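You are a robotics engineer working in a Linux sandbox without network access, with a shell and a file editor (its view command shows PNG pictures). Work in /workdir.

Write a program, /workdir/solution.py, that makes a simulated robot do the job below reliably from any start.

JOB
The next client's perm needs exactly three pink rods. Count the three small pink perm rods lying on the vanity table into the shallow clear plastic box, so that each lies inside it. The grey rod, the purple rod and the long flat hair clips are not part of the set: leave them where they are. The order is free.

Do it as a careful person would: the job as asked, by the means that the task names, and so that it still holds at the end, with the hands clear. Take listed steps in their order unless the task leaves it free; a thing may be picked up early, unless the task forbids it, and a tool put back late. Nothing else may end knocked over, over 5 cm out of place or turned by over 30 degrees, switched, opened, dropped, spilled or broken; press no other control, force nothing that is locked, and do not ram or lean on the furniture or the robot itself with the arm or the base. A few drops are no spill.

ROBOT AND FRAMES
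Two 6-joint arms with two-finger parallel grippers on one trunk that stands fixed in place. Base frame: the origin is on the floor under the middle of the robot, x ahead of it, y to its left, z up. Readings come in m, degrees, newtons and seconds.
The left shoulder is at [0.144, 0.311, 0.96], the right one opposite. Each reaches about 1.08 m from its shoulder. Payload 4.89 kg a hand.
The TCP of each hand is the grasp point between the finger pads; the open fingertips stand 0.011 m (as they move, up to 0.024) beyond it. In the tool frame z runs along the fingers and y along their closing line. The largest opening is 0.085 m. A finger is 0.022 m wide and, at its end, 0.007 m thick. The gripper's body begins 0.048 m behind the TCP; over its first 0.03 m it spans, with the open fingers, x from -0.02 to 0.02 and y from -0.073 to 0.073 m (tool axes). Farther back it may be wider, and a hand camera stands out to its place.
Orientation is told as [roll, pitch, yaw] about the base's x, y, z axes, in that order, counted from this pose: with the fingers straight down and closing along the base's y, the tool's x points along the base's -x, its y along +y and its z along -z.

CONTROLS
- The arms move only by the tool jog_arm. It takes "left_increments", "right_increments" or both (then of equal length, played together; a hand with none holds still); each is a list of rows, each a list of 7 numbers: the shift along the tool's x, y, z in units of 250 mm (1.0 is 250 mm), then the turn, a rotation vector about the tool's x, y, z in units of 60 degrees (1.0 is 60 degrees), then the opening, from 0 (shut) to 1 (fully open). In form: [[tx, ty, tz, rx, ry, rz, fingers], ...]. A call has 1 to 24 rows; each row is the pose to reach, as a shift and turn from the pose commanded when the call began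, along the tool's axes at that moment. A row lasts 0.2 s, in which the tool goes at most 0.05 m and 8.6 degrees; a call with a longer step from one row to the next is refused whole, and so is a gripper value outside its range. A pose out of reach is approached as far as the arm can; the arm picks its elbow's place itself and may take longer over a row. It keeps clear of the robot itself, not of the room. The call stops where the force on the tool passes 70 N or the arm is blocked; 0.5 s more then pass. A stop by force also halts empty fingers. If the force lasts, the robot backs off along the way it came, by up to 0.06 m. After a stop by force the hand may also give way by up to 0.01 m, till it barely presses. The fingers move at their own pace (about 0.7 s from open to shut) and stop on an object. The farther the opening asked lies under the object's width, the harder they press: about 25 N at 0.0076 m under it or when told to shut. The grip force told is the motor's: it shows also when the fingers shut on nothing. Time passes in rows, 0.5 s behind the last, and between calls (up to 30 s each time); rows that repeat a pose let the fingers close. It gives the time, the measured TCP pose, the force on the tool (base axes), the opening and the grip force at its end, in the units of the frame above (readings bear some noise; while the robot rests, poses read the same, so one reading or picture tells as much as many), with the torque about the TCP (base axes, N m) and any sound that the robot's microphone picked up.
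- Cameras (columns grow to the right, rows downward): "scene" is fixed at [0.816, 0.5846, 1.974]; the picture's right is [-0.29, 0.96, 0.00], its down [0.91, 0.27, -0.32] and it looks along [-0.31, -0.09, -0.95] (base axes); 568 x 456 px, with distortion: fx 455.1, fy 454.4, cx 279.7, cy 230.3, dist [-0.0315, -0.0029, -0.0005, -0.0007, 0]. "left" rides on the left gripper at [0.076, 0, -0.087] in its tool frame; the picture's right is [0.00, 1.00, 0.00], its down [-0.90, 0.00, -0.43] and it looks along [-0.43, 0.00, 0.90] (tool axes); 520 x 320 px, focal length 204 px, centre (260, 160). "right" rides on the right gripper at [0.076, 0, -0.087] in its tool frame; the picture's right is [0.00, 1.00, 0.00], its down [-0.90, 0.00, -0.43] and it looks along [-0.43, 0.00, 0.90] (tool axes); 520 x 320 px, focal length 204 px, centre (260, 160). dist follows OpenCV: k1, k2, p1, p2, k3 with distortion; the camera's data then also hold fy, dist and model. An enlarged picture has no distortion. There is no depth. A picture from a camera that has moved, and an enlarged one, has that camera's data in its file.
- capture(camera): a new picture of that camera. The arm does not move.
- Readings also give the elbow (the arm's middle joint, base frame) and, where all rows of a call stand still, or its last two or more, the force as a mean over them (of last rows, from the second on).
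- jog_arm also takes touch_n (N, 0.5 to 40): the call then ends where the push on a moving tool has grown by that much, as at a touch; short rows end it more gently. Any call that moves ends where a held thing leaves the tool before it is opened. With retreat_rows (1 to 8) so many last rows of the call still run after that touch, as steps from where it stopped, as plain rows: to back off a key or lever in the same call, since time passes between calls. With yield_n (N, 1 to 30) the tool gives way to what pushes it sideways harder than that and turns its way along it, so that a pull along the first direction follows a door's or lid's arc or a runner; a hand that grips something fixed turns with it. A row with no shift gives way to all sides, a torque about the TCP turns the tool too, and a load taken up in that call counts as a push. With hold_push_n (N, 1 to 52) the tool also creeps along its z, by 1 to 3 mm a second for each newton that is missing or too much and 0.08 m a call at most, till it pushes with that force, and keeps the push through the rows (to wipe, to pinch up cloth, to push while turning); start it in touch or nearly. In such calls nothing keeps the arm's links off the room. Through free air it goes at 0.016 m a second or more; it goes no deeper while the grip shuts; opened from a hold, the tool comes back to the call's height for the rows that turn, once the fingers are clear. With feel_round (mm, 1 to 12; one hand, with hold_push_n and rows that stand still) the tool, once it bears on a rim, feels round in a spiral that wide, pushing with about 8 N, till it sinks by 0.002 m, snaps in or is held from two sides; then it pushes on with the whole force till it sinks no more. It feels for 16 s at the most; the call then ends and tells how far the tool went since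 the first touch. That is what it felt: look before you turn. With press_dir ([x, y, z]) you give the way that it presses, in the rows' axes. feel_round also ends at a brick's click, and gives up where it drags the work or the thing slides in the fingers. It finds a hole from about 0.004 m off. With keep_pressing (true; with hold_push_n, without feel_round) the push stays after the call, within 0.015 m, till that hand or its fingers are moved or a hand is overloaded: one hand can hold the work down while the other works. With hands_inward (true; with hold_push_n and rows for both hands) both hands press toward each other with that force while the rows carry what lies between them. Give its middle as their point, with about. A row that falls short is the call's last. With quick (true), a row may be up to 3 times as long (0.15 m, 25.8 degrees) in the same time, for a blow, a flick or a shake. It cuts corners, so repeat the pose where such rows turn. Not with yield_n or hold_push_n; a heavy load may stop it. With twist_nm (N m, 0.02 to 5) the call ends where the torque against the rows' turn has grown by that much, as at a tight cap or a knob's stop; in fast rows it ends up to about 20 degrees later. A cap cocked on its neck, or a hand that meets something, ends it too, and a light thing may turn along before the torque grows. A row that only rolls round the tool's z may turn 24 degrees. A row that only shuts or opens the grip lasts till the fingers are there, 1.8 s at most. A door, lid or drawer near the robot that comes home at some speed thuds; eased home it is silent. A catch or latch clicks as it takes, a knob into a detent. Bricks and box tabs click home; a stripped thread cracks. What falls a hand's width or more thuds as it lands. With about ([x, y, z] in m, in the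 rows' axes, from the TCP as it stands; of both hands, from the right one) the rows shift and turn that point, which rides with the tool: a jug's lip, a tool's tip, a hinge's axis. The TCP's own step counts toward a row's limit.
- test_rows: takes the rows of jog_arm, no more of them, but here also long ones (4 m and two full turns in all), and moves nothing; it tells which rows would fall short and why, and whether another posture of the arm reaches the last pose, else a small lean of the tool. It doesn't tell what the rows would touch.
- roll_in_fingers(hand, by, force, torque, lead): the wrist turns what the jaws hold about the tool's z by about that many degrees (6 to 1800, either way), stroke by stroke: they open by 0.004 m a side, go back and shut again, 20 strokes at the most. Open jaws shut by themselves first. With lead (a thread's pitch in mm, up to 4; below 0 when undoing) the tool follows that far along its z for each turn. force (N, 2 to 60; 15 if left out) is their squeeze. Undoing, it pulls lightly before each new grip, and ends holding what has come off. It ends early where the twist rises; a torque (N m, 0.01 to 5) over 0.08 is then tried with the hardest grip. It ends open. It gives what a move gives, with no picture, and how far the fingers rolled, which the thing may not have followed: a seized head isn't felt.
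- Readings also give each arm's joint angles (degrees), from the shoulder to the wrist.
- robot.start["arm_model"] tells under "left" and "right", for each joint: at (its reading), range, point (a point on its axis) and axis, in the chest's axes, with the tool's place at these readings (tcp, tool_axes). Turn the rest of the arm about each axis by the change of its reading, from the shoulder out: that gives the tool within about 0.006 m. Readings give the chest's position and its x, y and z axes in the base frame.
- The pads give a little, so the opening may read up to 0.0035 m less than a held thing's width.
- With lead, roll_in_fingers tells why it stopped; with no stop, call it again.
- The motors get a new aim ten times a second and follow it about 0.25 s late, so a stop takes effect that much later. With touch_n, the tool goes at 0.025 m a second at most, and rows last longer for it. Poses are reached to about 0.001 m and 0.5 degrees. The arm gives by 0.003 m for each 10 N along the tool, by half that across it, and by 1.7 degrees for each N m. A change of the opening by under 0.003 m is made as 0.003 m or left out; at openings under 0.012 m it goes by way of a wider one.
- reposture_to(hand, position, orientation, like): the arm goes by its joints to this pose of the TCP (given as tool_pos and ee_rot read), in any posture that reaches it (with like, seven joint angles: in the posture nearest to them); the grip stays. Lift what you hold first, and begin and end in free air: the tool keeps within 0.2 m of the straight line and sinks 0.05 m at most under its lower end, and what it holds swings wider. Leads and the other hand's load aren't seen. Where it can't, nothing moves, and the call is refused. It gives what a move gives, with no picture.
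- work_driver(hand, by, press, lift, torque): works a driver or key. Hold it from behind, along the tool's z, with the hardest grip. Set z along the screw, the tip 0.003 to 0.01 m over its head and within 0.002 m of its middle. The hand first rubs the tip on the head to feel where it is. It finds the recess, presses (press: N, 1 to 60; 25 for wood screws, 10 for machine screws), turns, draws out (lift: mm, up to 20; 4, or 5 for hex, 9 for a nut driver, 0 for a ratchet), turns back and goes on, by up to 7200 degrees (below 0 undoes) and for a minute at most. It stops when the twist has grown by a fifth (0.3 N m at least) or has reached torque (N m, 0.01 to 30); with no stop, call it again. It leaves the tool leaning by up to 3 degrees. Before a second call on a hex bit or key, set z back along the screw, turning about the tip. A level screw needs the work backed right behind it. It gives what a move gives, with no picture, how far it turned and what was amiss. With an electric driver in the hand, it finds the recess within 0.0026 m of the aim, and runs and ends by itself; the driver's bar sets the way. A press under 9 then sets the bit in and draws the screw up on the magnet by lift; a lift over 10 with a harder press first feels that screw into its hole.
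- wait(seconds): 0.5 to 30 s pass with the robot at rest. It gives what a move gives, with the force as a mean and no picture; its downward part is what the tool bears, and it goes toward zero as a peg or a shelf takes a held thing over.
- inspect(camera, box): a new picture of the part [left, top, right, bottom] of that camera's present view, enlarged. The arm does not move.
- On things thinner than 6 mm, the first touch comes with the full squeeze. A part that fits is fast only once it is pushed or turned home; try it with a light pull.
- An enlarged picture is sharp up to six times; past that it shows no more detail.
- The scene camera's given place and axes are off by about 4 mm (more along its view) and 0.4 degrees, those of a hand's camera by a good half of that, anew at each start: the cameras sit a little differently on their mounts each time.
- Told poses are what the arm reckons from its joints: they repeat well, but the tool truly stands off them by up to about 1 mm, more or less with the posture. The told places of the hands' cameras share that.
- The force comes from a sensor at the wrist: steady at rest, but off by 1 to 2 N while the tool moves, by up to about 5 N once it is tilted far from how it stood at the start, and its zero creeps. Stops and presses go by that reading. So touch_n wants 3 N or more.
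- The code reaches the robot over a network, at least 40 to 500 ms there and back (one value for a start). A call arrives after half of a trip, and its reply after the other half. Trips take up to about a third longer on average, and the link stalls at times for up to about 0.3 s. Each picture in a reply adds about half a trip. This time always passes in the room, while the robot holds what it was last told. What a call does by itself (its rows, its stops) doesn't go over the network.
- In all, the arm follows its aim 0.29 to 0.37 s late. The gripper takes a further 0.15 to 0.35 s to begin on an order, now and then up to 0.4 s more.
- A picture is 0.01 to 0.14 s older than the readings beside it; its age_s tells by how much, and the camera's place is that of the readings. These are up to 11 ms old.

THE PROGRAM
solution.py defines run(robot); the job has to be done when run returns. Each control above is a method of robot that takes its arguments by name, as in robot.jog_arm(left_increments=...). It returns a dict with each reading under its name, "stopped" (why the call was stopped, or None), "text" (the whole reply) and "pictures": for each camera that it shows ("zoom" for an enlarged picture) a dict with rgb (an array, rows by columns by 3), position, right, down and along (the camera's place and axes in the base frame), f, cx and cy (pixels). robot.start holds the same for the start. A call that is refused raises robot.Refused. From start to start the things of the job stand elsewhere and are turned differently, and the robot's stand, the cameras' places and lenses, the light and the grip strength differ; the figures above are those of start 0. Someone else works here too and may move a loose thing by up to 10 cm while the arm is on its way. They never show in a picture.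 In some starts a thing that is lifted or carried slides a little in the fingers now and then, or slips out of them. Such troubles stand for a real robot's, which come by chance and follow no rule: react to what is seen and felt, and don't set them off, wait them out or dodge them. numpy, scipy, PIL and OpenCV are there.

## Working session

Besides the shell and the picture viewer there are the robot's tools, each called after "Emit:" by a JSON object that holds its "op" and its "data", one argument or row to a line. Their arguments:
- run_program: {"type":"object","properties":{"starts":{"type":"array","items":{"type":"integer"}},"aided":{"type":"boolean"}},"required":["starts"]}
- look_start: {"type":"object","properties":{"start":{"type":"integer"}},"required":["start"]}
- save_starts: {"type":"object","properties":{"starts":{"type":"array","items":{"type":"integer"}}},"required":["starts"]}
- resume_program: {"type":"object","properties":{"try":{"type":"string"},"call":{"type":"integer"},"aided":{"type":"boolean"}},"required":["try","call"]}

Start 0 reads:
time_s: 0.0
left_tool_pos: [0.5018, 0.5903, 1.1133]
left_ee_rot: [0.0, 0.0, 0.0]
left_force: [0.0, 0.0, 0.0]
left_ft_torque: [0.0, 0.0, 0.0]
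left_opening: 0.0852
left_grasp_force: 0.1
left_joint angles: [-37.5, -5.0, 0.0, 99.1, 94.1, 90.0, -37.5]
left_elbow: [0.035, 0.3921, 1.3831]
right_tool_pos: [0.4734, 0.0233, 1.1702]
right_ee_rot: [0.0, 0.1, 0.1]
right_force: [0.0, 0.0, 0.0]
right_ft_torque: [0.0, 0.0, 0.0]
right_opening: 0.0852
right_grasp_force: 0.0
right_joint angles: [34.2, 13.8, 0.0, 70.3, 84.1, 90.0, 34.1]
right_elbow: [0.14, -0.3572, 1.3731]
chest position: [0.0001, -0.0, 0.9599]
chest axes: [[1.0, 0.0, 0.0], [0.0, 1.0, 0.0], [0.0, 0.0, 1.0]]
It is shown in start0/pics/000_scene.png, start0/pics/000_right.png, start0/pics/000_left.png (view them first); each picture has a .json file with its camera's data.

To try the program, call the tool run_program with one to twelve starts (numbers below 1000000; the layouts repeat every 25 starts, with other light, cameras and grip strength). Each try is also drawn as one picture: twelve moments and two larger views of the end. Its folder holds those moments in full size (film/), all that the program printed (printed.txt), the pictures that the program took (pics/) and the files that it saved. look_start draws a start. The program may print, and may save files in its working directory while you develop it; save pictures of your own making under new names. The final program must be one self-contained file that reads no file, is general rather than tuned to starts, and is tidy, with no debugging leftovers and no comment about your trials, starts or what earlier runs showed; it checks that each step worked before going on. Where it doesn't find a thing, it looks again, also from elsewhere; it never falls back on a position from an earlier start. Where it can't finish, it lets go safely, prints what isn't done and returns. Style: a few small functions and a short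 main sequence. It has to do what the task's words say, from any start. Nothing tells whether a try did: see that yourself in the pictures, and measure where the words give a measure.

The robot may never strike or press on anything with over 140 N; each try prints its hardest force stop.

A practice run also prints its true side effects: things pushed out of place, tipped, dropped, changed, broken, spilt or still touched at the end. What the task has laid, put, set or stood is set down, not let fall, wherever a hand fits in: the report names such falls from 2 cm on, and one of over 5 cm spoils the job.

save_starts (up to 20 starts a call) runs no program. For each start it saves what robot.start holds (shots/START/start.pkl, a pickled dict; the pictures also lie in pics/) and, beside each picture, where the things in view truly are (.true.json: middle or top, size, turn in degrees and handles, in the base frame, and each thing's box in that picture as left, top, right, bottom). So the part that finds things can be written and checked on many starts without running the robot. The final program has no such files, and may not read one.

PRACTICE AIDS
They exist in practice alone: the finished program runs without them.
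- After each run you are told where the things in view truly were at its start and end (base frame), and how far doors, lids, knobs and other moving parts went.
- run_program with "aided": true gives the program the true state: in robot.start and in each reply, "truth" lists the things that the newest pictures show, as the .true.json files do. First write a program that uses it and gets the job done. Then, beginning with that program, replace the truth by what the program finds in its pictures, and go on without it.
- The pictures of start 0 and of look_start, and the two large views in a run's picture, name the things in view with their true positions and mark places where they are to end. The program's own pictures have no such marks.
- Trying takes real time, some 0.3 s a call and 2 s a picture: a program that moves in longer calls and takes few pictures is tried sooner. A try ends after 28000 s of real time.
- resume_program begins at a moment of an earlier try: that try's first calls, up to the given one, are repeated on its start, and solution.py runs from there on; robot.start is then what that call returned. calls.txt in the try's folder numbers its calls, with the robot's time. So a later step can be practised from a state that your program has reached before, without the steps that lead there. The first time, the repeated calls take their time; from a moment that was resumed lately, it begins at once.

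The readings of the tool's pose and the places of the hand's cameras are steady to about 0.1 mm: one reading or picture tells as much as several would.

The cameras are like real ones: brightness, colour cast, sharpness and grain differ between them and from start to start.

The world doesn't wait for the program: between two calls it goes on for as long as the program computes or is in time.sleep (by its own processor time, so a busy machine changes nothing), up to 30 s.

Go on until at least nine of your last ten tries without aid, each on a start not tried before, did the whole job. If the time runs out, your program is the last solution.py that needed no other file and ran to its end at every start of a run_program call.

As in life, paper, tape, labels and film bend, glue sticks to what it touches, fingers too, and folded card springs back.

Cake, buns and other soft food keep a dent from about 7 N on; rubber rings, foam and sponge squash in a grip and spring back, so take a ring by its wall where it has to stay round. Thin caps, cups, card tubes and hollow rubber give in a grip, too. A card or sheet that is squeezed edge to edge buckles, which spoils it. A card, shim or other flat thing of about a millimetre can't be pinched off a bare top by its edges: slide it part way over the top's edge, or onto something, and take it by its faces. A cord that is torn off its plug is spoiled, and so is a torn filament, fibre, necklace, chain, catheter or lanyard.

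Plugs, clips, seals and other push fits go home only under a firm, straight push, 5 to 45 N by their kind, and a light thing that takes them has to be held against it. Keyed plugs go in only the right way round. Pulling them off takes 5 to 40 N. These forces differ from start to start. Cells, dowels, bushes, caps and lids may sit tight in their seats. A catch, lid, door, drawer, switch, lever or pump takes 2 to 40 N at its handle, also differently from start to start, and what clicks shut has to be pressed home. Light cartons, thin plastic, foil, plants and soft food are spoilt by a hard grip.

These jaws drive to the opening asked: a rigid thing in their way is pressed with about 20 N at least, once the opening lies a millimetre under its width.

```bash
cd /workdir; ls -laR . | head -50; cat start0/pics/*.json
```

```text
.:
total 16
drwxr-xr-x  4 agent agent 4096 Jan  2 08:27 .
drwxr-xr-x 22 root  root  4096 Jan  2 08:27 ..
drwxr-xr-x  2 agent agent 4096 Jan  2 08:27 pics
drwxr-xr-x  3 agent agent 4096 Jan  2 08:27 start0

./pics:
total 8
drwxr-xr-x 2 agent agent 4096 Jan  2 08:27 .
drwxr-xr-x 4 agent agent 4096 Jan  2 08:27 ..

./start0:
total 12
drwxr-xr-x 3 agent agent 4096 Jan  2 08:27 .
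drwxr-xr-x 4 agent agent 4096 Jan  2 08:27 ..
drwxr-xr-x 2 agent agent 4096 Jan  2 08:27 pics

./start0/pics:
total 976
drwxr-xr-x 2 agent agent   4096 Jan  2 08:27 .
drwxr-xr-x 3 agent agent   4096 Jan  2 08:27 ..
-rw-r--r-- 1 agent agent    194 Jan  1  1970 000_left.json
-rw-r--r-- 1 agent agent 285868 Jan  1  1970 000_left.png
-rw-r--r-- 1 agent agent    193 Jan  1  1970 000_right.json
-rw-r--r-- 1 agent agent 291928 Jan  1  1970 000_right.png
-rw-r--r-- 1 agent agent    276 Jan  1  1970 000_scene.json
-rw-r--r-- 1 agent agent 394496 Jan  1  1970 000_scene.png
{"position": [0.4255, 0.5905, 1.1994], "right": [-0.0018, 1.0, 0.001], "down": [0.9034, 0.0012, 0.4288], "along": [0.4288, 0.0018, -0.9034], "f": 204.1, "cx": 260.0, "cy": 160.0, "age_s": 0.041}{"position": [0.3968, 0.0235, 1.2575], "right": [-0.0032, 1.0, 0.0006], "down": [0.904, 0.0027, 0.4275], "along": [0.4275, 0.0019, -0.904], "f": 204.1, "cx": 260.0, "cy": 160.0, "age_s": 0.025}{"position": [0.816, 0.5846, 1.974], "right": [-0.2856, 0.9584, 0.0], "down": [0.9076, 0.2705, -0.3211], "along": [-0.3077, -0.0917, -0.947], "f": 455.1, "cx": 279.7, "cy": 230.3, "fy": 454.4, "dist": [-0.0315, -0.0029, -0.0005, -0.0007, 0], "model": "radial", "age_s": 0.098}
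```

View /workdir/start0/pics/000_scene.png

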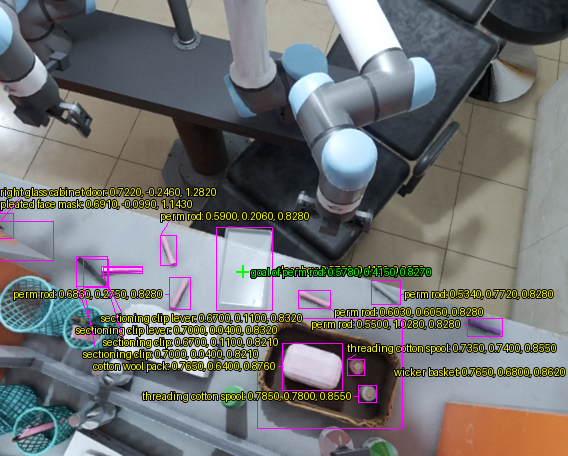

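View /workdir/start0/pics/000_right.png

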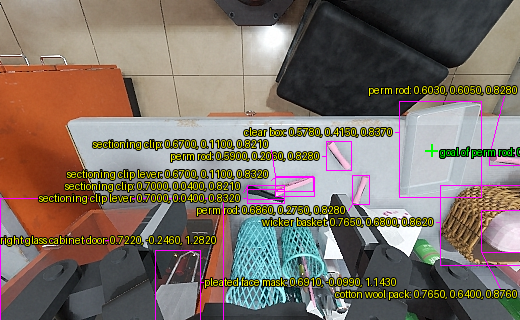

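View /workdir/start0/pics/000_left.png

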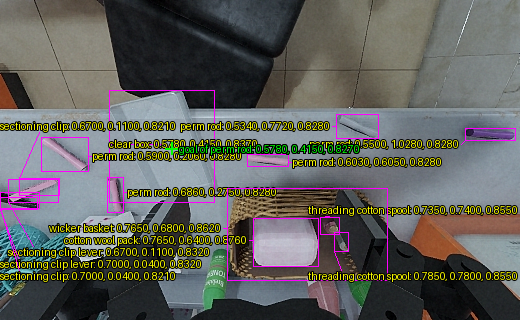

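Emit:
{"op": "save_starts", "data": {
  "starts": [0,1,2,3,4,5,6,7,8,9,10,11]
}}

```text
shots/0: start.pkl, pics/000_scene.true.json, pics/000_right.true.json, pics/000_left.true.json
shots/1: start.pkl, pics/000_scene.true.json, pics/000_right.true.json, pics/000_left.true.json
shots/2: start.pkl, pics/000_scene.true.json, pics/000_right.true.json, pics/000_left.true.json
shots/3: start.pkl, pics/000_scene.true.json, pics/000_right.true.json, pics/000_left.true.json
shots/4: start.pkl, pics/000_scene.true.json, pics/000_right.true.json, pics/000_left.true.json
shots/5: start.pkl, pics/000_scene.true.json, pics/000_right.true.json, pics/000_left.true.json
shots/6: start.pkl, pics/000_scene.true.json, pics/000_right.true.json, pics/000_left.true.json
shots/7: start.pkl, pics/000_scene.true.json, pics/000_right.true.json, pics/000_left.true.json
shots/8: start.pkl, pics/000_scene.true.json, pics/000_right.true.json, pics/000_left.true.json
shots/9: start.pkl, pics/000_scene.true.json, pics/000_right.true.json, pics/000_left.true.json
shots/10: start.pkl, pics/000_scene.true.json, pics/000_right.true.json, pics/000_left.true.json
shots/11: start.pkl, pics/000_scene.true.json, pics/000_right.true.json, pics/000_left.true.json
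```

```bash
cd /workdir; ls shots/0 shots/0/pics; cat shots/0/pics/000_scene.true.json; echo; python3 -c "
import pickle
s=pickle.load(open('shots/0/start.pkl','rb'))
for k,v in s.items():
    if k=='pictures':
        for c,p in v.items(): print(c,{a:(b if a!='rgb' else b.shape) for a,b in p.items()})
    else: print(k,repr(v))
"; nproc; python3 -c "import cv2,scipy,numpy;print(cv2.__version__,scipy.__version__,numpy.__version__)"; pip list 2>/dev/null
```

```text
shots/0:
pics
start.pkl

shots/0/pics:
000_left.json
000_left.png
000_left.true.json
000_right.json
000_right.png
000_right.true.json
000_scene.json
000_scene.png
000_scene.true.json
{"time_s": 0.0, "things": [{"name": "perm rod", "centre": [0.603, 0.605, 0.828], "size": [0.08, 0.014, 0.016], "yaw": -98.0, "tilt": 0, "foot_top_z": [0.82, 0.836], "box": [298, 290, 330, 308]}, {"name": "clear box", "centre": [0.578, 0.415, 0.837], "size": [0.2, 0.12, 0.035], "yaw": -169.0, "tilt": 0, "foot_top_z": [0.82, 0.855], "box": [216, 227, 272, 310]}, {"name": "perm rod", "centre": [0.686, 0.275, 0.828], "size": [0.08, 0.014, 0.016], "yaw": -7.0, "tilt": 0, "foot_top_z": [0.82, 0.836], "box": [169, 277, 190, 309]}, {"name": "perm rod", "centre": [0.59, 0.206, 0.828], "size": [0.08, 0.014, 0.016], "yaw": -140.0, "tilt": 0, "foot_top_z": [0.82, 0.836], "box": [160, 235, 176, 265]}, {"name": "perm rod", "centre": [0.534, 0.772, 0.828], "size": [0.08, 0.014, 0.016], "yaw": -113.0, "tilt": 0, "foot_top_z": [0.82, 0.836], "box": [371, 280, 400, 304]}, {"name": "perm rod", "centre": [0.55, 1.028, 0.828], "size": [0.08, 0.014, 0.016], "yaw": -95.0, "tilt": 0, "foot_top_z": [0.82, 0.836], "box": [467, 318, 502, 336]}, {"name": "pleated face mask", "centre": [0.691, -0.099, 1.143], "size": [0.07, 0.014, 0.294], "yaw": -83.0, "tilt":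 2, "foot_top_z": [0.995, 1.29], "box": [-15, 213, 13, 238]}, {"name": "cotton wool pack", "centre": [0.765, 0.64, 0.876], "corners": [[0.798, 0.696, 0.862], [0.732, 0.696, 0.862], [0.732, 0.584, 0.862], [0.798, 0.584, 0.862]], "top_z": 0.926, "box": [282, 343, 342, 390]}, {"name": "threading cotton spool", "centre": [0.735, 0.74, 0.855], "size": [0.032, 0.03, 0.058], "yaw": -90.0, "tilt": 0, "foot_top_z": [0.826, 0.884], "box": [347, 359, 364, 375]}, {"name": "right glass cabinet door", "centre": [0.722, -0.246, 1.282], "handles": [[0.679, -0.1, 1.28]], "moves": "turns", "axis": [0.0, 0.0, 1.0], "pivot": [0.742, -0.426, 0.84], "now": 7.0, "shut_open": [0.0, 100.0], "box": [-15, 221, 53, 260]}, {"name": "wicker basket", "centre": [0.765, 0.68, 0.862], "size": [0.29, 0.17, 0.085], "yaw": -90.0, "tilt": 0, "foot_top_z": [0.82, 0.905], "box": [257, 318, 402, 428]}, {"name": "sectioning clip lever", "centre": [0.67, 0.11, 0.832], "handles": [[0.685, 0.069, 0.841]], "moves": "turns", "axis": [0.94, 0.34, 0.0], "pivot": [0.678, 0.089, 0.831], "now": -0.0, "shut_open": [0.0, 30.0], "box": [101, 266, 142, 271]}, {"name": "sectioning clip lever", "centre": [0.7, 0.04, 0.832], "handles": [[0.681, 0.0, 0.841]], "moves": "turns", "axis": [0.91, -0.42, 0.0], "pivot": [0.691, 0.02, 0.831], "now": -0.0, "shut_open": [0.0, 30.0], "box": [76, 256, 107, 286]}, {"name": "sectioning clip", "centre": [0.67, 0.11, 0.821], "size": [0.1, 0.013, 0.003], "yaw": -70.0, "tilt": 0, "foot_top_z": [0.82, 0.823], "box": [103, 267, 142, 273]}, {"name": "sectioning clip", "centre": [0.7, 0.04, 0.821], "size": [0.1, 0.013, 0.003], "yaw": -115.0, "tilt": 0, "foot_top_z": [0.82, 0.823], "box": [83, 259, 108, 287]}, {"name": "threading cotton spool", "centre": [0.785, 0.78, 0.855], "size": [0.032, 0.03, 0.058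], "yaw": -90.0, "tilt": 0, "foot_top_z": [0.826, 0.884], "box": [358, 385, 376, 402]}]}
stopped None
text 'time_s: 0.0\nleft_tool_pos: [0.5018, 0.5903, 1.1133]\nleft_ee_rot: [0.0, 0.0, 0.0]\nleft_force: [0.0, 0.0, 0.0]\nleft_ft_torque: [0.0, 0.0, 0.0]\nleft_opening: 0.0852\nleft_grasp_force: 0.1\nleft_joint angles: [-37.5, -5.0, 0.0, 99.1, 94.1, 90.0, -37.5]\nleft_elbow: [0.035, 0.3921, 1.3831]\nright_tool_pos: [0.4734, 0.0233, 1.1702]\nright_ee_rot: [0.0, 0.1, 0.1]\nright_force: [0.0, 0.0, 0.0]\nright_ft_torque: [0.0, 0.0, 0.0]\nright_opening: 0.0852\nright_grasp_force: 0.0\nright_joint angles: [34.2, 13.8, 0.0, 70.3, 84.1, 90.0, 34.1]\nright_elbow: [0.14, -0.3572, 1.3731]\nchest position: [0.0001, -0.0, 0.9599]\nchest axes: [[1.0, 0.0, 0.0], [0.0, 1.0, 0.0], [0.0, 0.0, 1.0]]'
time_s 0.0
left_tool_pos [0.5018, 0.5903, 1.1133]
left_ee_rot [0.0, 0.0, 0.0]
left_force [0.0, 0.0, 0.0]
left_ft_torque [0.0, 0.0, 0.0]
left_opening 0.0852
left_grasp_force 0.1
left_joint angles [-37.5, -5.0, 0.0, 99.1, 94.1, 90.0, -37.5]
left_elbow [0.035, 0.3921, 1.3831]
right_tool_pos [0.4734, 0.0233, 1.1702]
right_ee_rot [0.0, 0.1, 0.1]
right_force [0.0, 0.0, 0.0]
right_ft_torque [0.0, 0.0, 0.0]
right_opening 0.0852
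right_grasp_force 0.0
right_joint angles [34.2, 13.8, 0.0, 70.3, 84.1, 90.0, 34.1]
right_elbow [0.14, -0.3572, 1.3731]
chest position [0.0001, -0.0, 0.9599]
chest axes [[1.0, 0.0, 0.0], [0.0, 1.0, 0.0], [0.0, 0.0, 1.0]]
scene {'position': array([0.816 , 0.5846, 1.974 ]), 'right': array([-0.2856,  0.9584,  0.    ]), 'down': array([ 0.9076,  0.2705, -0.3211]), 'along': array([-0.3077, -0.0917, -0.947 ]), 'f': 455.1, 'cx': 279.7, 'cy': 230.3, 'fy': 454.4, 'dist': array([-0.0315, -0.0029, -0.0005, -0.0007,  0.    ]), 'model': 'radial', 'age_s': 0.098, 'rgb': (456, 568, 3)}
right {'position': array([0.3968, 0.0235, 1.2575]), 'right': array([-3.2e-03,  1.0e+00,  6.0e-04]), 'down': array([0.904 , 0.0027, 0.4275]), 'along': array([ 0.4275,  0.0019, -0.904 ]), 'f': 204.1, 'cx': 260.0, 'cy': 160.0, 'age_s': 0.025, 'rgb': (320, 520, 3)}
left {'position': array([0.4255, 0.5905, 1.1994]), 'right': array([-0.0018,  1.    ,  0.001 ]), 'down': array([0.9034, 0.0012, 0.4288]), 'along': array([ 0.4288,  0.0018, -0.9034]), 'f': 204.1, 'cx': 260.0, 'cy': 160.0, 'age_s': 0.041, 'rgb': (320, 520, 3)}
arm_model {'left': {'at': [-37.52, -4.98, 0.0, 99.1, 94.09, 89.99, -37.52], 'range': [[-170.0, 170.0], [-95.0, 112.0], [0.0, 0.0], [2.0, 164.0], [-66.0, 273.0], [-170.0, 170.0], [-175.0, 175.0]], 'point': [[0.06, 0.42, 0.0], [0.1441, 0.3105, 0.0], [0.1441, 0.3105, 0.0], [0.035, 0.392, 0.4234], [0.3451, 0.6301, 0.3952], [0.4225, 0.5294, 0.3952], [0.5018, 0.5903, 0.2952]], 'axis': [[0.0, 0.0, -1.0], [-0.6091, 0.7931, 0.0], [0.0, 0.0, 0.0], [-0.6091, 0.7931, 0.0], [0.6091, -0.7931, 0.0], [0.7931, 0.6091, -0.0005], [0.0003, 0.0004, 1.0]], 'slides': [False, False, False, False, False, False, False], 'tcp': [0.5017, 0.5902, 0.1532], 'tool_axes': [[-1.0, 0.0001, 0.0003], [0.0001, 1.0, -0.0004], [-0.0003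, -0.0004, -1.0]]}, 'right': {'at': [34.21, 13.85, 0.0, 70.33, 84.07, 89.97, 34.14], 'range': [[-170.0, 170.0], [-95.0, 112.0], [0.0, 0.0], [2.0, 164.0], [-66.0, 273.0], [-170.0, 170.0], [-175.0, 175.0]], 'point': [[0.06, -0.42, 0.0], [-0.0176, -0.3059, 0.0], [-0.0176, -0.3059, 0.0], [0.1402, -0.357, 0.4126], [0.4627, -0.1377, 0.4524], [0.3913, -0.0327, 0.4524], [0.4738, 0.0234, 0.3522]], 'axis': [[0.0, 0.0, 1.0], [-0.5623, 0.827, 0.0], [0.0, 0.0, 0.0], [-0.5623, 0.827, 0.0], [0.5623, -0.827, 0.0], [-0.827, -0.5623, 0.0019], [-0.0019, -0.0007, -1.0]], 'slides': [False, False, False, False, False, False, False], 'tcp': [0.4735, 0.0233, 0.2102], 'tool_axes': [[-1.0, -0.0012, 0.0019], [-0.0012, 1.0, -0.0007], [-0.0019, -0.0007, -1.0]]}}
2
4.12.0 1.16.1 2.3.5
```

```bash
cd /workdir; cat > mont.py <<'E'
import pickle,numpy as np,cv2,json,sys
def load(i): return pickle.load(open(f'shots/{i}/start.pkl','rb'))
def truth(i):
    d={}
    for c in ('scene','left','right'):
        for t in json.load(open(f'shots/{i}/pics/000_{c}.true.json'))['things']:
            d[(t['name'],tuple(t['centre']))]=t
    return list(d.values())
if __name__=='__main__':
    for g in range(2):
        ims=[load(i)['scene']['rgb'] for i in range(g*6,g*6+6)]
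        print([i.shape for i in ims])
        ims=[cv2.resize(i,(568,456)) for i in ims]
        m=np.vstack([np.hstack(ims[:3]),np.hstack(ims[3:])])
        cv2.imwrite(f'pics/m{g}.png',m[:,:,::-1])
    for i in range(12):
        s=load(i)
        print(i,s['left_tool_pos'],s['left_ee_rot'],s['right_tool_pos'],s['right_ee_rot'],s['scene']['position'],s['chest position'])
        for t in truth(i):
            if t['name'] in('perm rod','clear box','sectioning clip','wicker basket'): print('    ',t['name'],t['centre'],t['size'],t['yaw'])
E
python3 mont.py
```

```text
Traceback (most recent call last):
  File "/workdir/mont.py", line 11, in <module>
    ims=[load(i)['scene']['rgb'] for i in range(g*6,g*6+6)]
         ~~~~~~~^^^^^^^^^
KeyError: 'scene'
```

View /workdir/pics/m0.png

```text
The path /workdir/pics/m0.png does not exist. Please provide a valid path.
```

View /workdir/pics/m1.png

```text
The path /workdir/pics/m1.png does not exist. Please provide a valid path.
```

```bash
cd /workdir; sed -i "s/\['scene'\]/['pictures']['scene']/g" mont.py; python3 mont.py
```

```text
[(456, 568, 3), (456, 568, 3), (456, 568, 3), (456, 568, 3), (456, 568, 3), (456, 568, 3)]
[(456, 568, 3), (456, 568, 3), (456, 568, 3), (456, 568, 3), (456, 568, 3), (456, 568, 3)]
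0 [0.5018, 0.5903, 1.1133] [0.0, 0.0, 0.0] [0.4734, 0.0233, 1.1702] [0.0, 0.1, 0.1] [0.816  0.5846 1.974 ] [0.0001, -0.0, 0.9599]
     perm rod [0.603, 0.605, 0.828] [0.08, 0.014, 0.016] -98.0
     clear box [0.578, 0.415, 0.837] [0.2, 0.12, 0.035] -169.0
     perm rod [0.686, 0.275, 0.828] [0.08, 0.014, 0.016] -7.0
     perm rod [0.59, 0.206, 0.828] [0.08, 0.014, 0.016] -140.0
     perm rod [0.534, 0.772, 0.828] [0.08, 0.014, 0.016] -113.0
     perm rod [0.55, 1.028, 0.828] [0.08, 0.014, 0.016] -95.0
     wicker basket [0.765, 0.68, 0.862] [0.29, 0.17, 0.085] -90.0
     sectioning clip [0.67, 0.11, 0.821] [0.1, 0.013, 0.003] -70.0
     sectioning clip [0.7, 0.04, 0.821] [0.1, 0.013, 0.003] -115.0
1 [0.4845, 0.5556, 1.1444] [0.1, 0.1, 0.0] [0.4739, 0.0179, 1.137] [0.0, 0.0, 0.0] [0.6292 0.9182 1.9711] [-0.0001, -0.0001, 0.96]
     perm rod [0.577, 0.703, 0.828] [0.08, 0.014, 0.016] -124.0
     clear box [0.58, 0.567, 0.837] [0.2, 0.12, 0.035] 0.0
     perm rod [0.628, 0.407, 0.828] [0.08, 0.014, 0.016] -174.0
     perm rod [0.586, 0.339, 0.828] [0.08, 0.014, 0.016] -14.0
     perm rod [0.586, 0.894, 0.828] [0.08, 0.014, 0.016] 45.0
     perm rod [0.586, 1.08, 0.828] [0.08, 0.014, 0.016] -64.0
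     sectioning clip [0.7, 0.09, 0.821] [0.1, 0.013, 0.003] -115.0
     sectioning clip [0.67, 0.16, 0.821] [0.1, 0.013, 0.003] -70.0
     wicker basket [0.765, 0.73, 0.862] [0.29, 0.17, 0.085] -90.0
2 [0.5749, 0.2097, 1.1045] [0.0, 0.0, 0.0] [0.5038, -0.3323, 1.1249] [0.0, 0.0, 0.1] [ 1.1127 -0.1243  2.003 ] [-0.0001, -0.0001, 0.9599]
     perm rod [1.029, 0.109, 0.828] [0.08, 0.014, 0.016] -34.0
     clear box [0.856, -0.03, 0.837] [0.2, 0.12, 0.035] -174.0
     perm rod [0.61, -0.297, 0.828] [0.08, 0.014, 0.016] -11.0
     perm rod [0.697, -0.15, 0.828] [0.08, 0.014, 0.016] 72.0
     perm rod [1.228, 0.175, 0.828] [0.08, 0.014, 0.016] 5.0
     perm rod [1.272, 0.348, 0.828] [0.08, 0.014, 0.016] 171.0
     sectioning clip [0.658, -0.36, 0.821] [0.1, 0.013, 0.003] -115.0
     sectioning clip [0.629, -0.431, 0.821] [0.1, 0.013, 0.003] -160.0
3 [0.3974, 0.5793, 1.1636] [0.1, 0.0, 0.1] [0.587, -0.3649, 1.1033] [0.1, 0.0, 0.0] [0.7075 0.1634 2.0573] [0.0001, -0.0, 0.96]
     perm rod [0.96, 0.106, 0.828] [0.08, 0.014, 0.016] 11.0
     clear box [0.827, -0.068, 0.837] [0.2, 0.12, 0.035] 127.0
     perm rod [0.818, -0.23, 0.828] [0.08, 0.014, 0.016] -128.0
     perm rod [0.653, -0.201, 0.828] [0.08, 0.014, 0.016] 110.0
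     perm rod [1.18, 0.219, 0.828] [0.08, 0.014, 0.016] 25.0
     perm rod [1.14, 0.284, 0.828] [0.08, 0.014, 0.016] 38.0
     sectioning clip [0.658, -0.36, 0.821] [0.1, 0.013, 0.003] -115.0
     sectioning clip [0.629, -0.431, 0.821] [0.1, 0.013, 0.003] -160.0
4 [0.5365, 0.1635, 1.1732] [0.0, 0.0, 0.0] [0.6142, -0.4049, 1.0999] [0.0, 0.1, 0.0] [ 0.8384 -0.0887  2.0312] [0.0, 0.0001, 0.9601]
     perm rod [0.997, 0.076, 0.828] [0.08, 0.014, 0.016] 68.0
     clear box [0.858, -0.106, 0.837] [0.2, 0.12, 0.035] -70.0
     perm rod [0.771, -0.243, 0.828] [0.08, 0.014, 0.016] -33.0
     perm rod [0.607, -0.315, 0.828] [0.08, 0.014, 0.016] -137.0
     perm rod [1.25, 0.124, 0.828] [0.08, 0.014, 0.016] 94.0
     perm rod [1.129, 0.187, 0.828] [0.08, 0.014, 0.016] -180.0
     sectioning clip [0.693, -0.396, 0.821] [0.1, 0.013, 0.003] -115.0
     sectioning clip [0.665, -0.467, 0.821] [0.1, 0.013, 0.003] -160.0
5 [0.4011, 0.5944, 1.16] [0.0, -0.1, 0.0] [0.5705, -0.2812, 1.0732] [0.0, 0.1, 0.1] [0.4822 0.4912 2.0602] [0.0, 0.0, 0.96]
     perm rod [1.092, 0.238, 0.828] [0.08, 0.014, 0.016] -96.0
     clear box [0.884, -0.004, 0.837] [0.2, 0.12, 0.035] -95.0
     perm rod [0.593, -0.273, 0.828] [0.08, 0.014, 0.016] -111.0
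     perm rod [0.829, -0.17, 0.828] [0.08, 0.014, 0.016] 123.0
     perm rod [1.083, 0.12, 0.828] [0.08, 0.014, 0.016] 176.0
     perm rod [1.194, 0.285, 0.828] [0.08, 0.014, 0.016] 80.0
     sectioning clip [0.658, -0.361, 0.821] [0.1, 0.013, 0.003] -115.0
     sectioning clip [0.629, -0.431, 0.821] [0.1, 0.013, 0.003] -160.0
6 [0.5373, 0.1593, 1.1268] [0.0, 0.1, 0.0] [0.4864, -0.3452, 1.1061] [0.0, 0.0, 0.0] [0.8339 0.0666 2.0099] [-0.0001, -0.0001, 0.9601]
     perm rod [0.952, 0.111, 0.828] [0.08, 0.014, 0.016] -3.0
     clear box [0.872, -0.013, 0.837] [0.2, 0.12, 0.035] 131.0
     perm rod [0.757, -0.299, 0.828] [0.08, 0.014, 0.016] 24.0
     perm rod [0.632, -0.291, 0.828] [0.08, 0.014, 0.016] 47.0
     perm rod [1.219, 0.166, 0.828] [0.08, 0.014, 0.016] 11.0
     perm rod [1.171, 0.215, 0.828] [0.08, 0.014, 0.016] -126.0
     sectioning clip [0.622, -0.396, 0.821] [0.1, 0.013, 0.003] -115.0
     sectioning clip [0.594, -0.466, 0.821] [0.1, 0.013, 0.003] -160.0
7 [0.4193, 0.5527, 1.071] [-0.1, -0.1, 0.1] [0.469, -0.3776, 1.1027] [0.0, 0.0, 0.0] [1.043  0.1161 2.0483] [-0.0, 0.0001, 0.96]
     perm rod [1.0, 0.037, 0.828] [0.08, 0.014, 0.016] 23.0
     clear box [0.861, -0.106, 0.837] [0.2, 0.12, 0.035] 105.0
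     perm rod [0.844, -0.258, 0.828] [0.08, 0.014, 0.016] -149.0
     perm rod [0.744, -0.297, 0.828] [0.08, 0.014, 0.016] 173.0
     perm rod [1.249, 0.153, 0.828] [0.08, 0.014, 0.016] -77.0
     perm rod [1.251, 0.261, 0.828] [0.08, 0.014, 0.016] 156.0
     sectioning clip [0.665, -0.466, 0.821] [0.1, 0.013, 0.003] -160.0
     sectioning clip [0.693, -0.396, 0.821] [0.1, 0.013, 0.003] -115.0
8 [0.1633, 0.8038, 1.0819] [0.0, 0.1, 0.1] [0.5575, 0.0575, 1.0689] [0.0, 0.0, 0.0] [0.3965 0.402  2.0269] [0.0003, -0.0, 0.9597]
     perm rod [0.517, 0.69, 0.828] [0.08, 0.014, 0.016] -89.0
     clear box [0.58, 0.567, 0.837] [0.2, 0.12, 0.035] 0.0
     perm rod [0.552, 0.434, 0.828] [0.08, 0.014, 0.016] -72.0
     perm rod [0.612, 0.337, 0.828] [0.08, 0.014, 0.016] -64.0
     perm rod [0.62, 0.676, 0.828] [0.08, 0.014, 0.016] -14.0
     perm rod [0.544, 1.112, 0.828] [0.08, 0.014, 0.016] -44.0
     sectioning clip [0.7, 0.09, 0.821] [0.1, 0.013, 0.003] -115.0
     sectioning clip [0.67, 0.16, 0.821] [0.1, 0.013, 0.003] -70.0
9 [0.1484, 0.7915, 1.1438] [0.0, 0.0, 0.0] [0.4694, 0.0665, 1.1364] [0.0, 0.0, 0.0] [0.2572 0.8674 1.9474] [-0.0001, 0.0, 0.9602]
     perm rod [0.553, 0.845, 0.828] [0.08, 0.014, 0.016] 149.0
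     clear box [0.584, 0.502, 0.837] [0.2, 0.12, 0.035] 16.0
     perm rod [0.572, 0.193, 0.828] [0.08, 0.014, 0.016] -108.0
     perm rod [0.637, 0.304, 0.828] [0.08, 0.014, 0.016] 162.0
     perm rod [0.699, 0.93, 0.828] [0.08, 0.014, 0.016] 101.0
     perm rod [0.628, 0.789, 0.828] [0.08, 0.014, 0.016] 91.0
     sectioning clip [0.67, 0.16, 0.821] [0.1, 0.013, 0.003] -70.0
     sectioning clip [0.7, 0.09, 0.821] [0.1, 0.013, 0.003] -115.0
10 [0.511, 0.2306, 1.0941] [0.0, 0.0, 0.1] [0.6523, -0.2619, 1.1034] [0.0, 0.0, 0.0] [0.8806 0.0349 2.0107] [-0.0001, -0.0, 0.9599]
     perm rod [1.048, 0.207, 0.828] [0.08, 0.014, 0.016] 169.0
     clear box [0.916, 0.034, 0.837] [0.2, 0.12, 0.035] 143.0
     perm rod [0.883, -0.174, 0.828] [0.08, 0.014, 0.016] 131.0
     perm rod [0.762, -0.094, 0.828] [0.08, 0.014, 0.016] 104.0
     perm rod [1.177, 0.248, 0.828] [0.08, 0.014, 0.016] 78.0
     perm rod [1.354, 0.351, 0.828] [0.08, 0.014, 0.016] 152.0
     sectioning clip [0.658, -0.36, 0.821] [0.1, 0.013, 0.003] -115.0
     sectioning clip [0.629, -0.431, 0.821] [0.1, 0.013, 0.003] -160.0
11 [0.4089, 0.5688, 1.1226] [-0.1, 0.0, 0.0] [0.4911, -0.2709, 1.1534] [0.0, -0.1, 0.0] [0.893  0.3136 2.0481] [-0.0001, -0.0, 0.9599]
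     perm rod [1.066, 0.15, 0.828] [0.08, 0.014, 0.016] -80.0
     clear box [0.801, -0.071, 0.837] [0.2, 0.12, 0.035] 55.0
     perm rod [0.62, -0.226, 0.828] [0.08, 0.014, 0.016] 108.0
     perm rod [0.746, -0.309, 0.828] [0.08, 0.014, 0.016] 66.0
     perm rod [0.931, 0.047, 0.828] [0.08, 0.014, 0.016] 135.0
     perm rod [1.215, 0.294, 0.828] [0.08, 0.014, 0.016] -128.0
     sectioning clip [0.622, -0.396, 0.821] [0.1, 0.013, 0.003] -115.0
     sectioning clip [0.594, -0.467, 0.821] [0.1, 0.013, 0.003] -160.0
```

View /workdir/pics/m0.png

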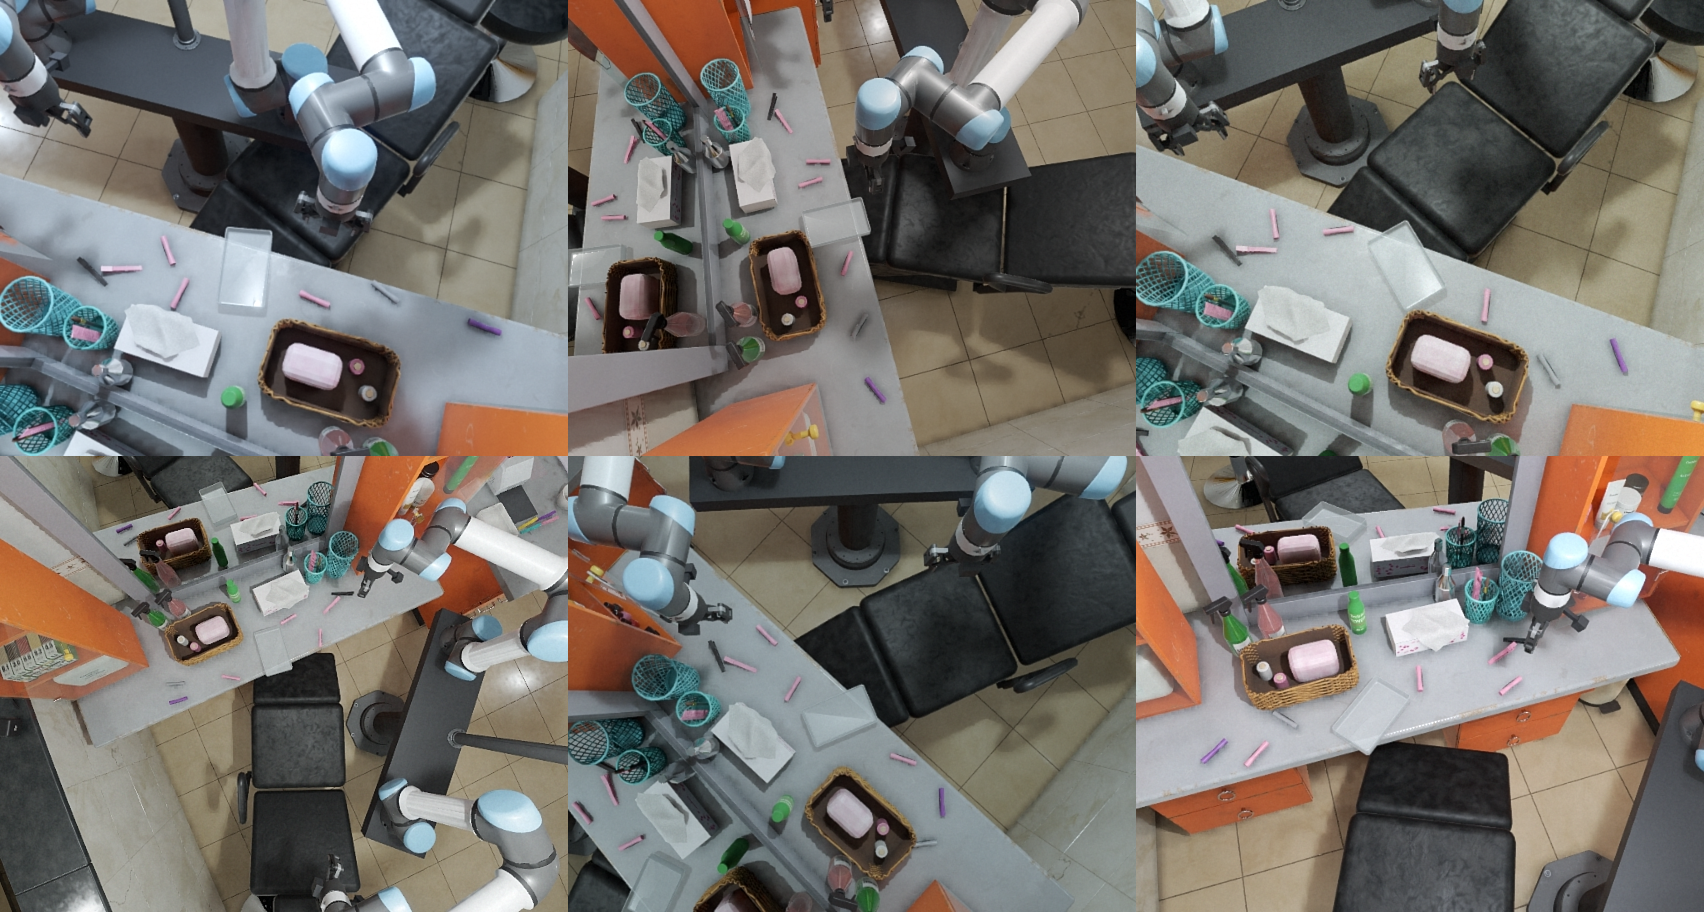

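View /workdir/pics/m1.png

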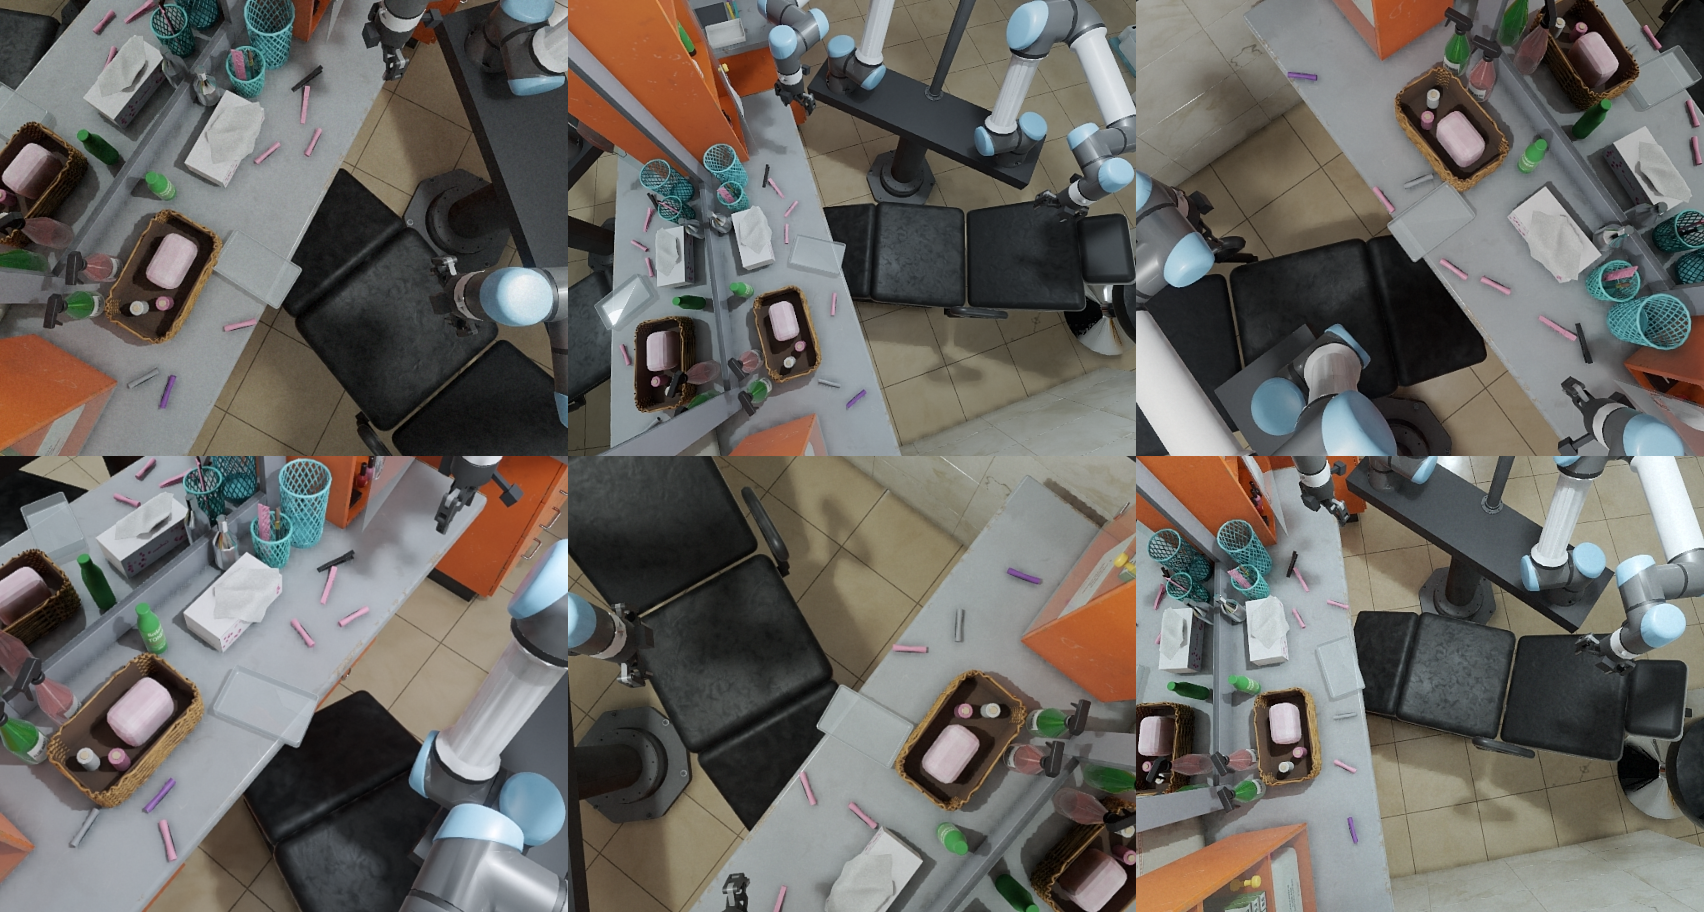

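Emit:
{"op": "save_starts", "data": {
  "starts": [12,13,14,15,16,17,18,19,20,21,22,23,24]
}}

```text
shots/12: start.pkl, pics/000_scene.true.json, pics/000_right.true.json, pics/000_left.true.json
shots/13: start.pkl, pics/000_scene.true.json, pics/000_right.true.json, pics/000_left.true.json
shots/14: start.pkl, pics/000_scene.true.json, pics/000_right.true.json, pics/000_left.true.json
shots/15: start.pkl, pics/000_scene.true.json, pics/000_right.true.json, pics/000_left.true.json
shots/16: start.pkl, pics/000_scene.true.json, pics/000_right.true.json, pics/000_left.true.json
shots/17: start.pkl, pics/000_scene.true.json, pics/000_right.true.json, pics/000_left.true.json
shots/18: start.pkl, pics/000_scene.true.json, pics/000_right.true.json, pics/000_left.true.json
shots/19: start.pkl, pics/000_scene.true.json, pics/000_right.true.json, pics/000_left.true.json
shots/20: start.pkl, pics/000_scene.true.json, pics/000_right.true.json, pics/000_left.true.json
shots/21: start.pkl, pics/000_scene.true.json, pics/000_right.true.json, pics/000_left.true.json
shots/22: start.pkl, pics/000_scene.true.json, pics/000_right.true.json, pics/000_left.true.json
shots/23: start.pkl, pics/000_scene.true.json, pics/000_right.true.json, pics/000_left.true.json
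shots/24: start.pkl, pics/000_scene.true.json, pics/000_right.true.json, pics/000_left.true.json
```

```bash
cd /workdir; python3 -c "
from mont import *
ims=[]
for i in [0,2,3,4,8,9]:
    s=load(i)['pictures']
    ims.append(np.hstack([s['left']['rgb'],s['right']['rgb']]))
cv2.imwrite('pics/h0.png',np.vstack(ims[:4])[:,:,::-1])
"
```

```text
(no output)
```

View /workdir/pics/h0.png

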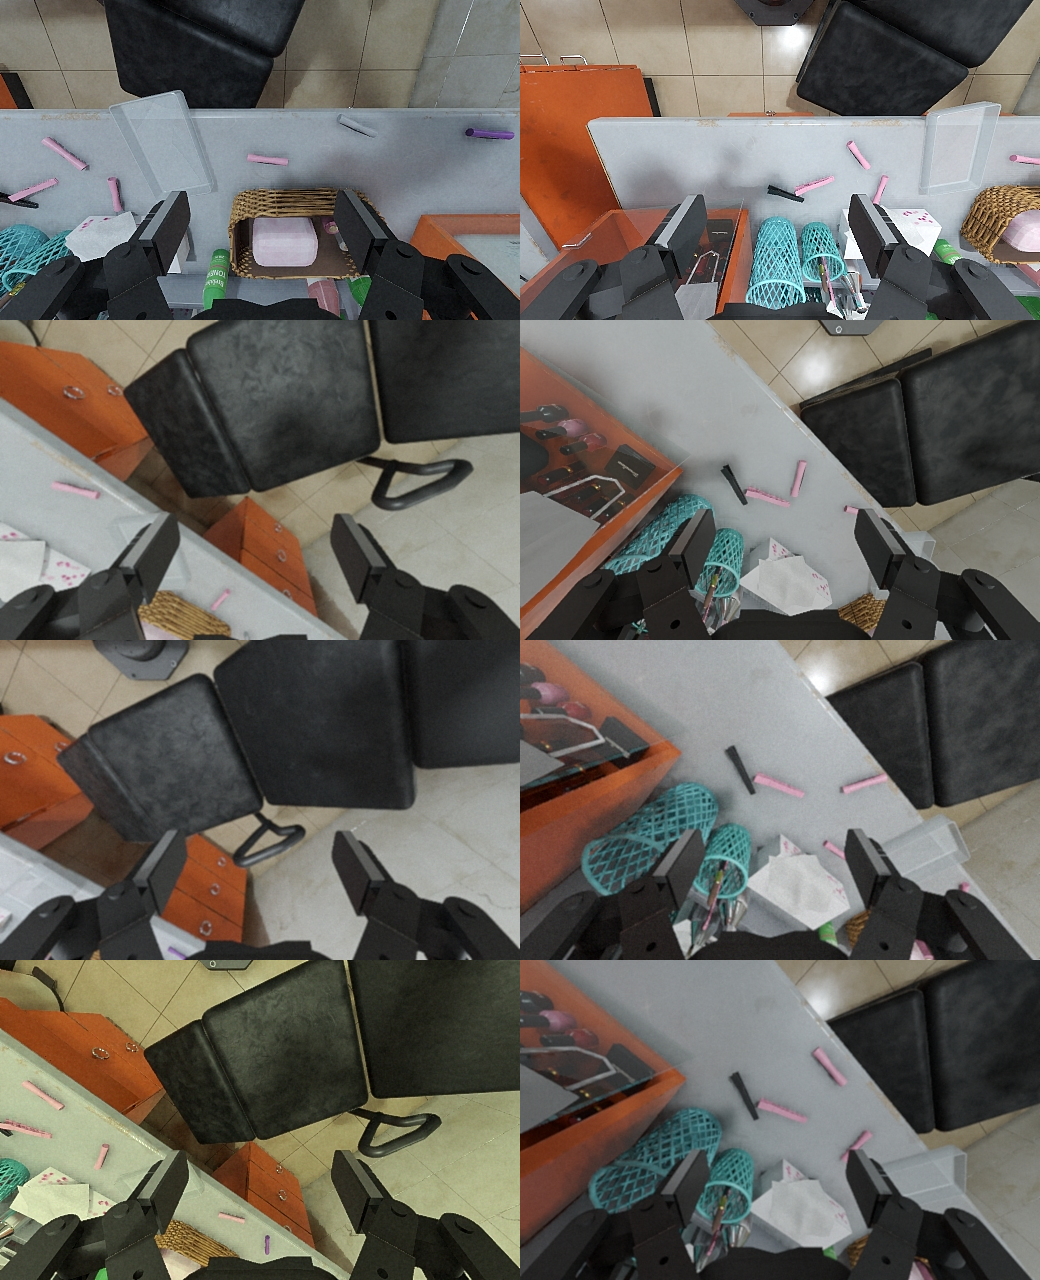

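```bash
cd /workdir; cat > lay.py <<'E'
from mont import *
for i in range(25):
    s=load(i); T=truth(i)
    b=[t for t in T if t['name']=='wicker basket']
    if not b: print(i,'no basket'); continue
    b=b[0]; a=np.radians(b['yaw']+90)
    R=np.array([[np.cos(a),np.sin(a)],[-np.sin(a),np.cos(a)]])
    f=lambda p:np.round(R@(np.array(p[:2])-b['centre'][:2]),3)
    print(i,'yaw',b['yaw']+90,'basket',b['centre'],'robot',f([0,0]),'L',s['left_tool_pos'],'R',s['right_tool_pos'])
    print('     box',[(*map(float,f(t['centre'])),(t['yaw']-b['yaw']-90+90)%180-90) for t in T if t['name']=='clear box'],'rods',[(*map(float,f(t['centre'])),(t['yaw']-b['yaw']-90+90)%180-90) for t in T if t['name']=='perm rod'])
names={}
for i in range(25):
    T=truth(i);b=[t for t in T if t['name']=='wicker basket'][0]; a=np.radians(b['yaw']+90)
    R=np.array([[np.cos(a),np.sin(a)],[-np.sin(a),np.cos(a)]])
    f=lambda p:np.round(R@(np.array(p[:2])-b['centre'][:2]),2)
    for t in T:
        if t['name'] not in('perm rod','clear box'):
            names.setdefault((t['name'],tuple(map(float,f(t['centre'])))),t)
for k,t in sorted(names.items()): print(k,t['centre'][2],t.get('size'),t.get('foot_top_z'))
E
python3 lay.py
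```

```text
0 yaw 0.0 basket [0.765, 0.68, 0.862] robot [-0.765 -0.68 ] L [0.5018, 0.5903, 1.1133] R [0.4734, 0.0233, 1.1702]
     box [(-0.187, -0.265, 11.0)] rods [(-0.162, -0.075, 82.0), (-0.079, -0.405, -7.0), (-0.175, -0.474, 40.0), (-0.231, 0.092, 67.0), (-0.215, 0.348, 85.0)]
1 yaw 0.0 basket [0.765, 0.73, 0.862] robot [-0.765 -0.73 ] L [0.4845, 0.5556, 1.1444] R [0.4739, 0.0179, 1.137]
     box [(-0.185, -0.163, 0.0)] rods [(-0.188, -0.027, 56.0), (-0.137, -0.323, 6.0), (-0.179, -0.391, -14.0), (-0.179, 0.164, 45.0), (-0.179, 0.35, -64.0)]
2 no basket
3 no basket
4 no basket
5 no basket
6 no basket
7 no basket
8 no basket
9 no basket
10 no basket
11 no basket
12 no basket
13 no basket
14 no basket
15 no basket
16 no basket
17 no basket
18 no basket
19 no basket
20 no basket
21 no basket
22 no basket
23 no basket
24 no basketTraceback (most recent call last):
  File "/workdir/lay.py", line 13, in <module>
    T=truth(i);b=[t for t in T if t['name']=='wicker basket'][0]; a=np.radians(b['yaw']+90)
                 ~~~~~~~~~~~~~~~~~~~~~~~~~~~~~~~~~~~~~~~~~~~~^^^
IndexError: list index out of range
```

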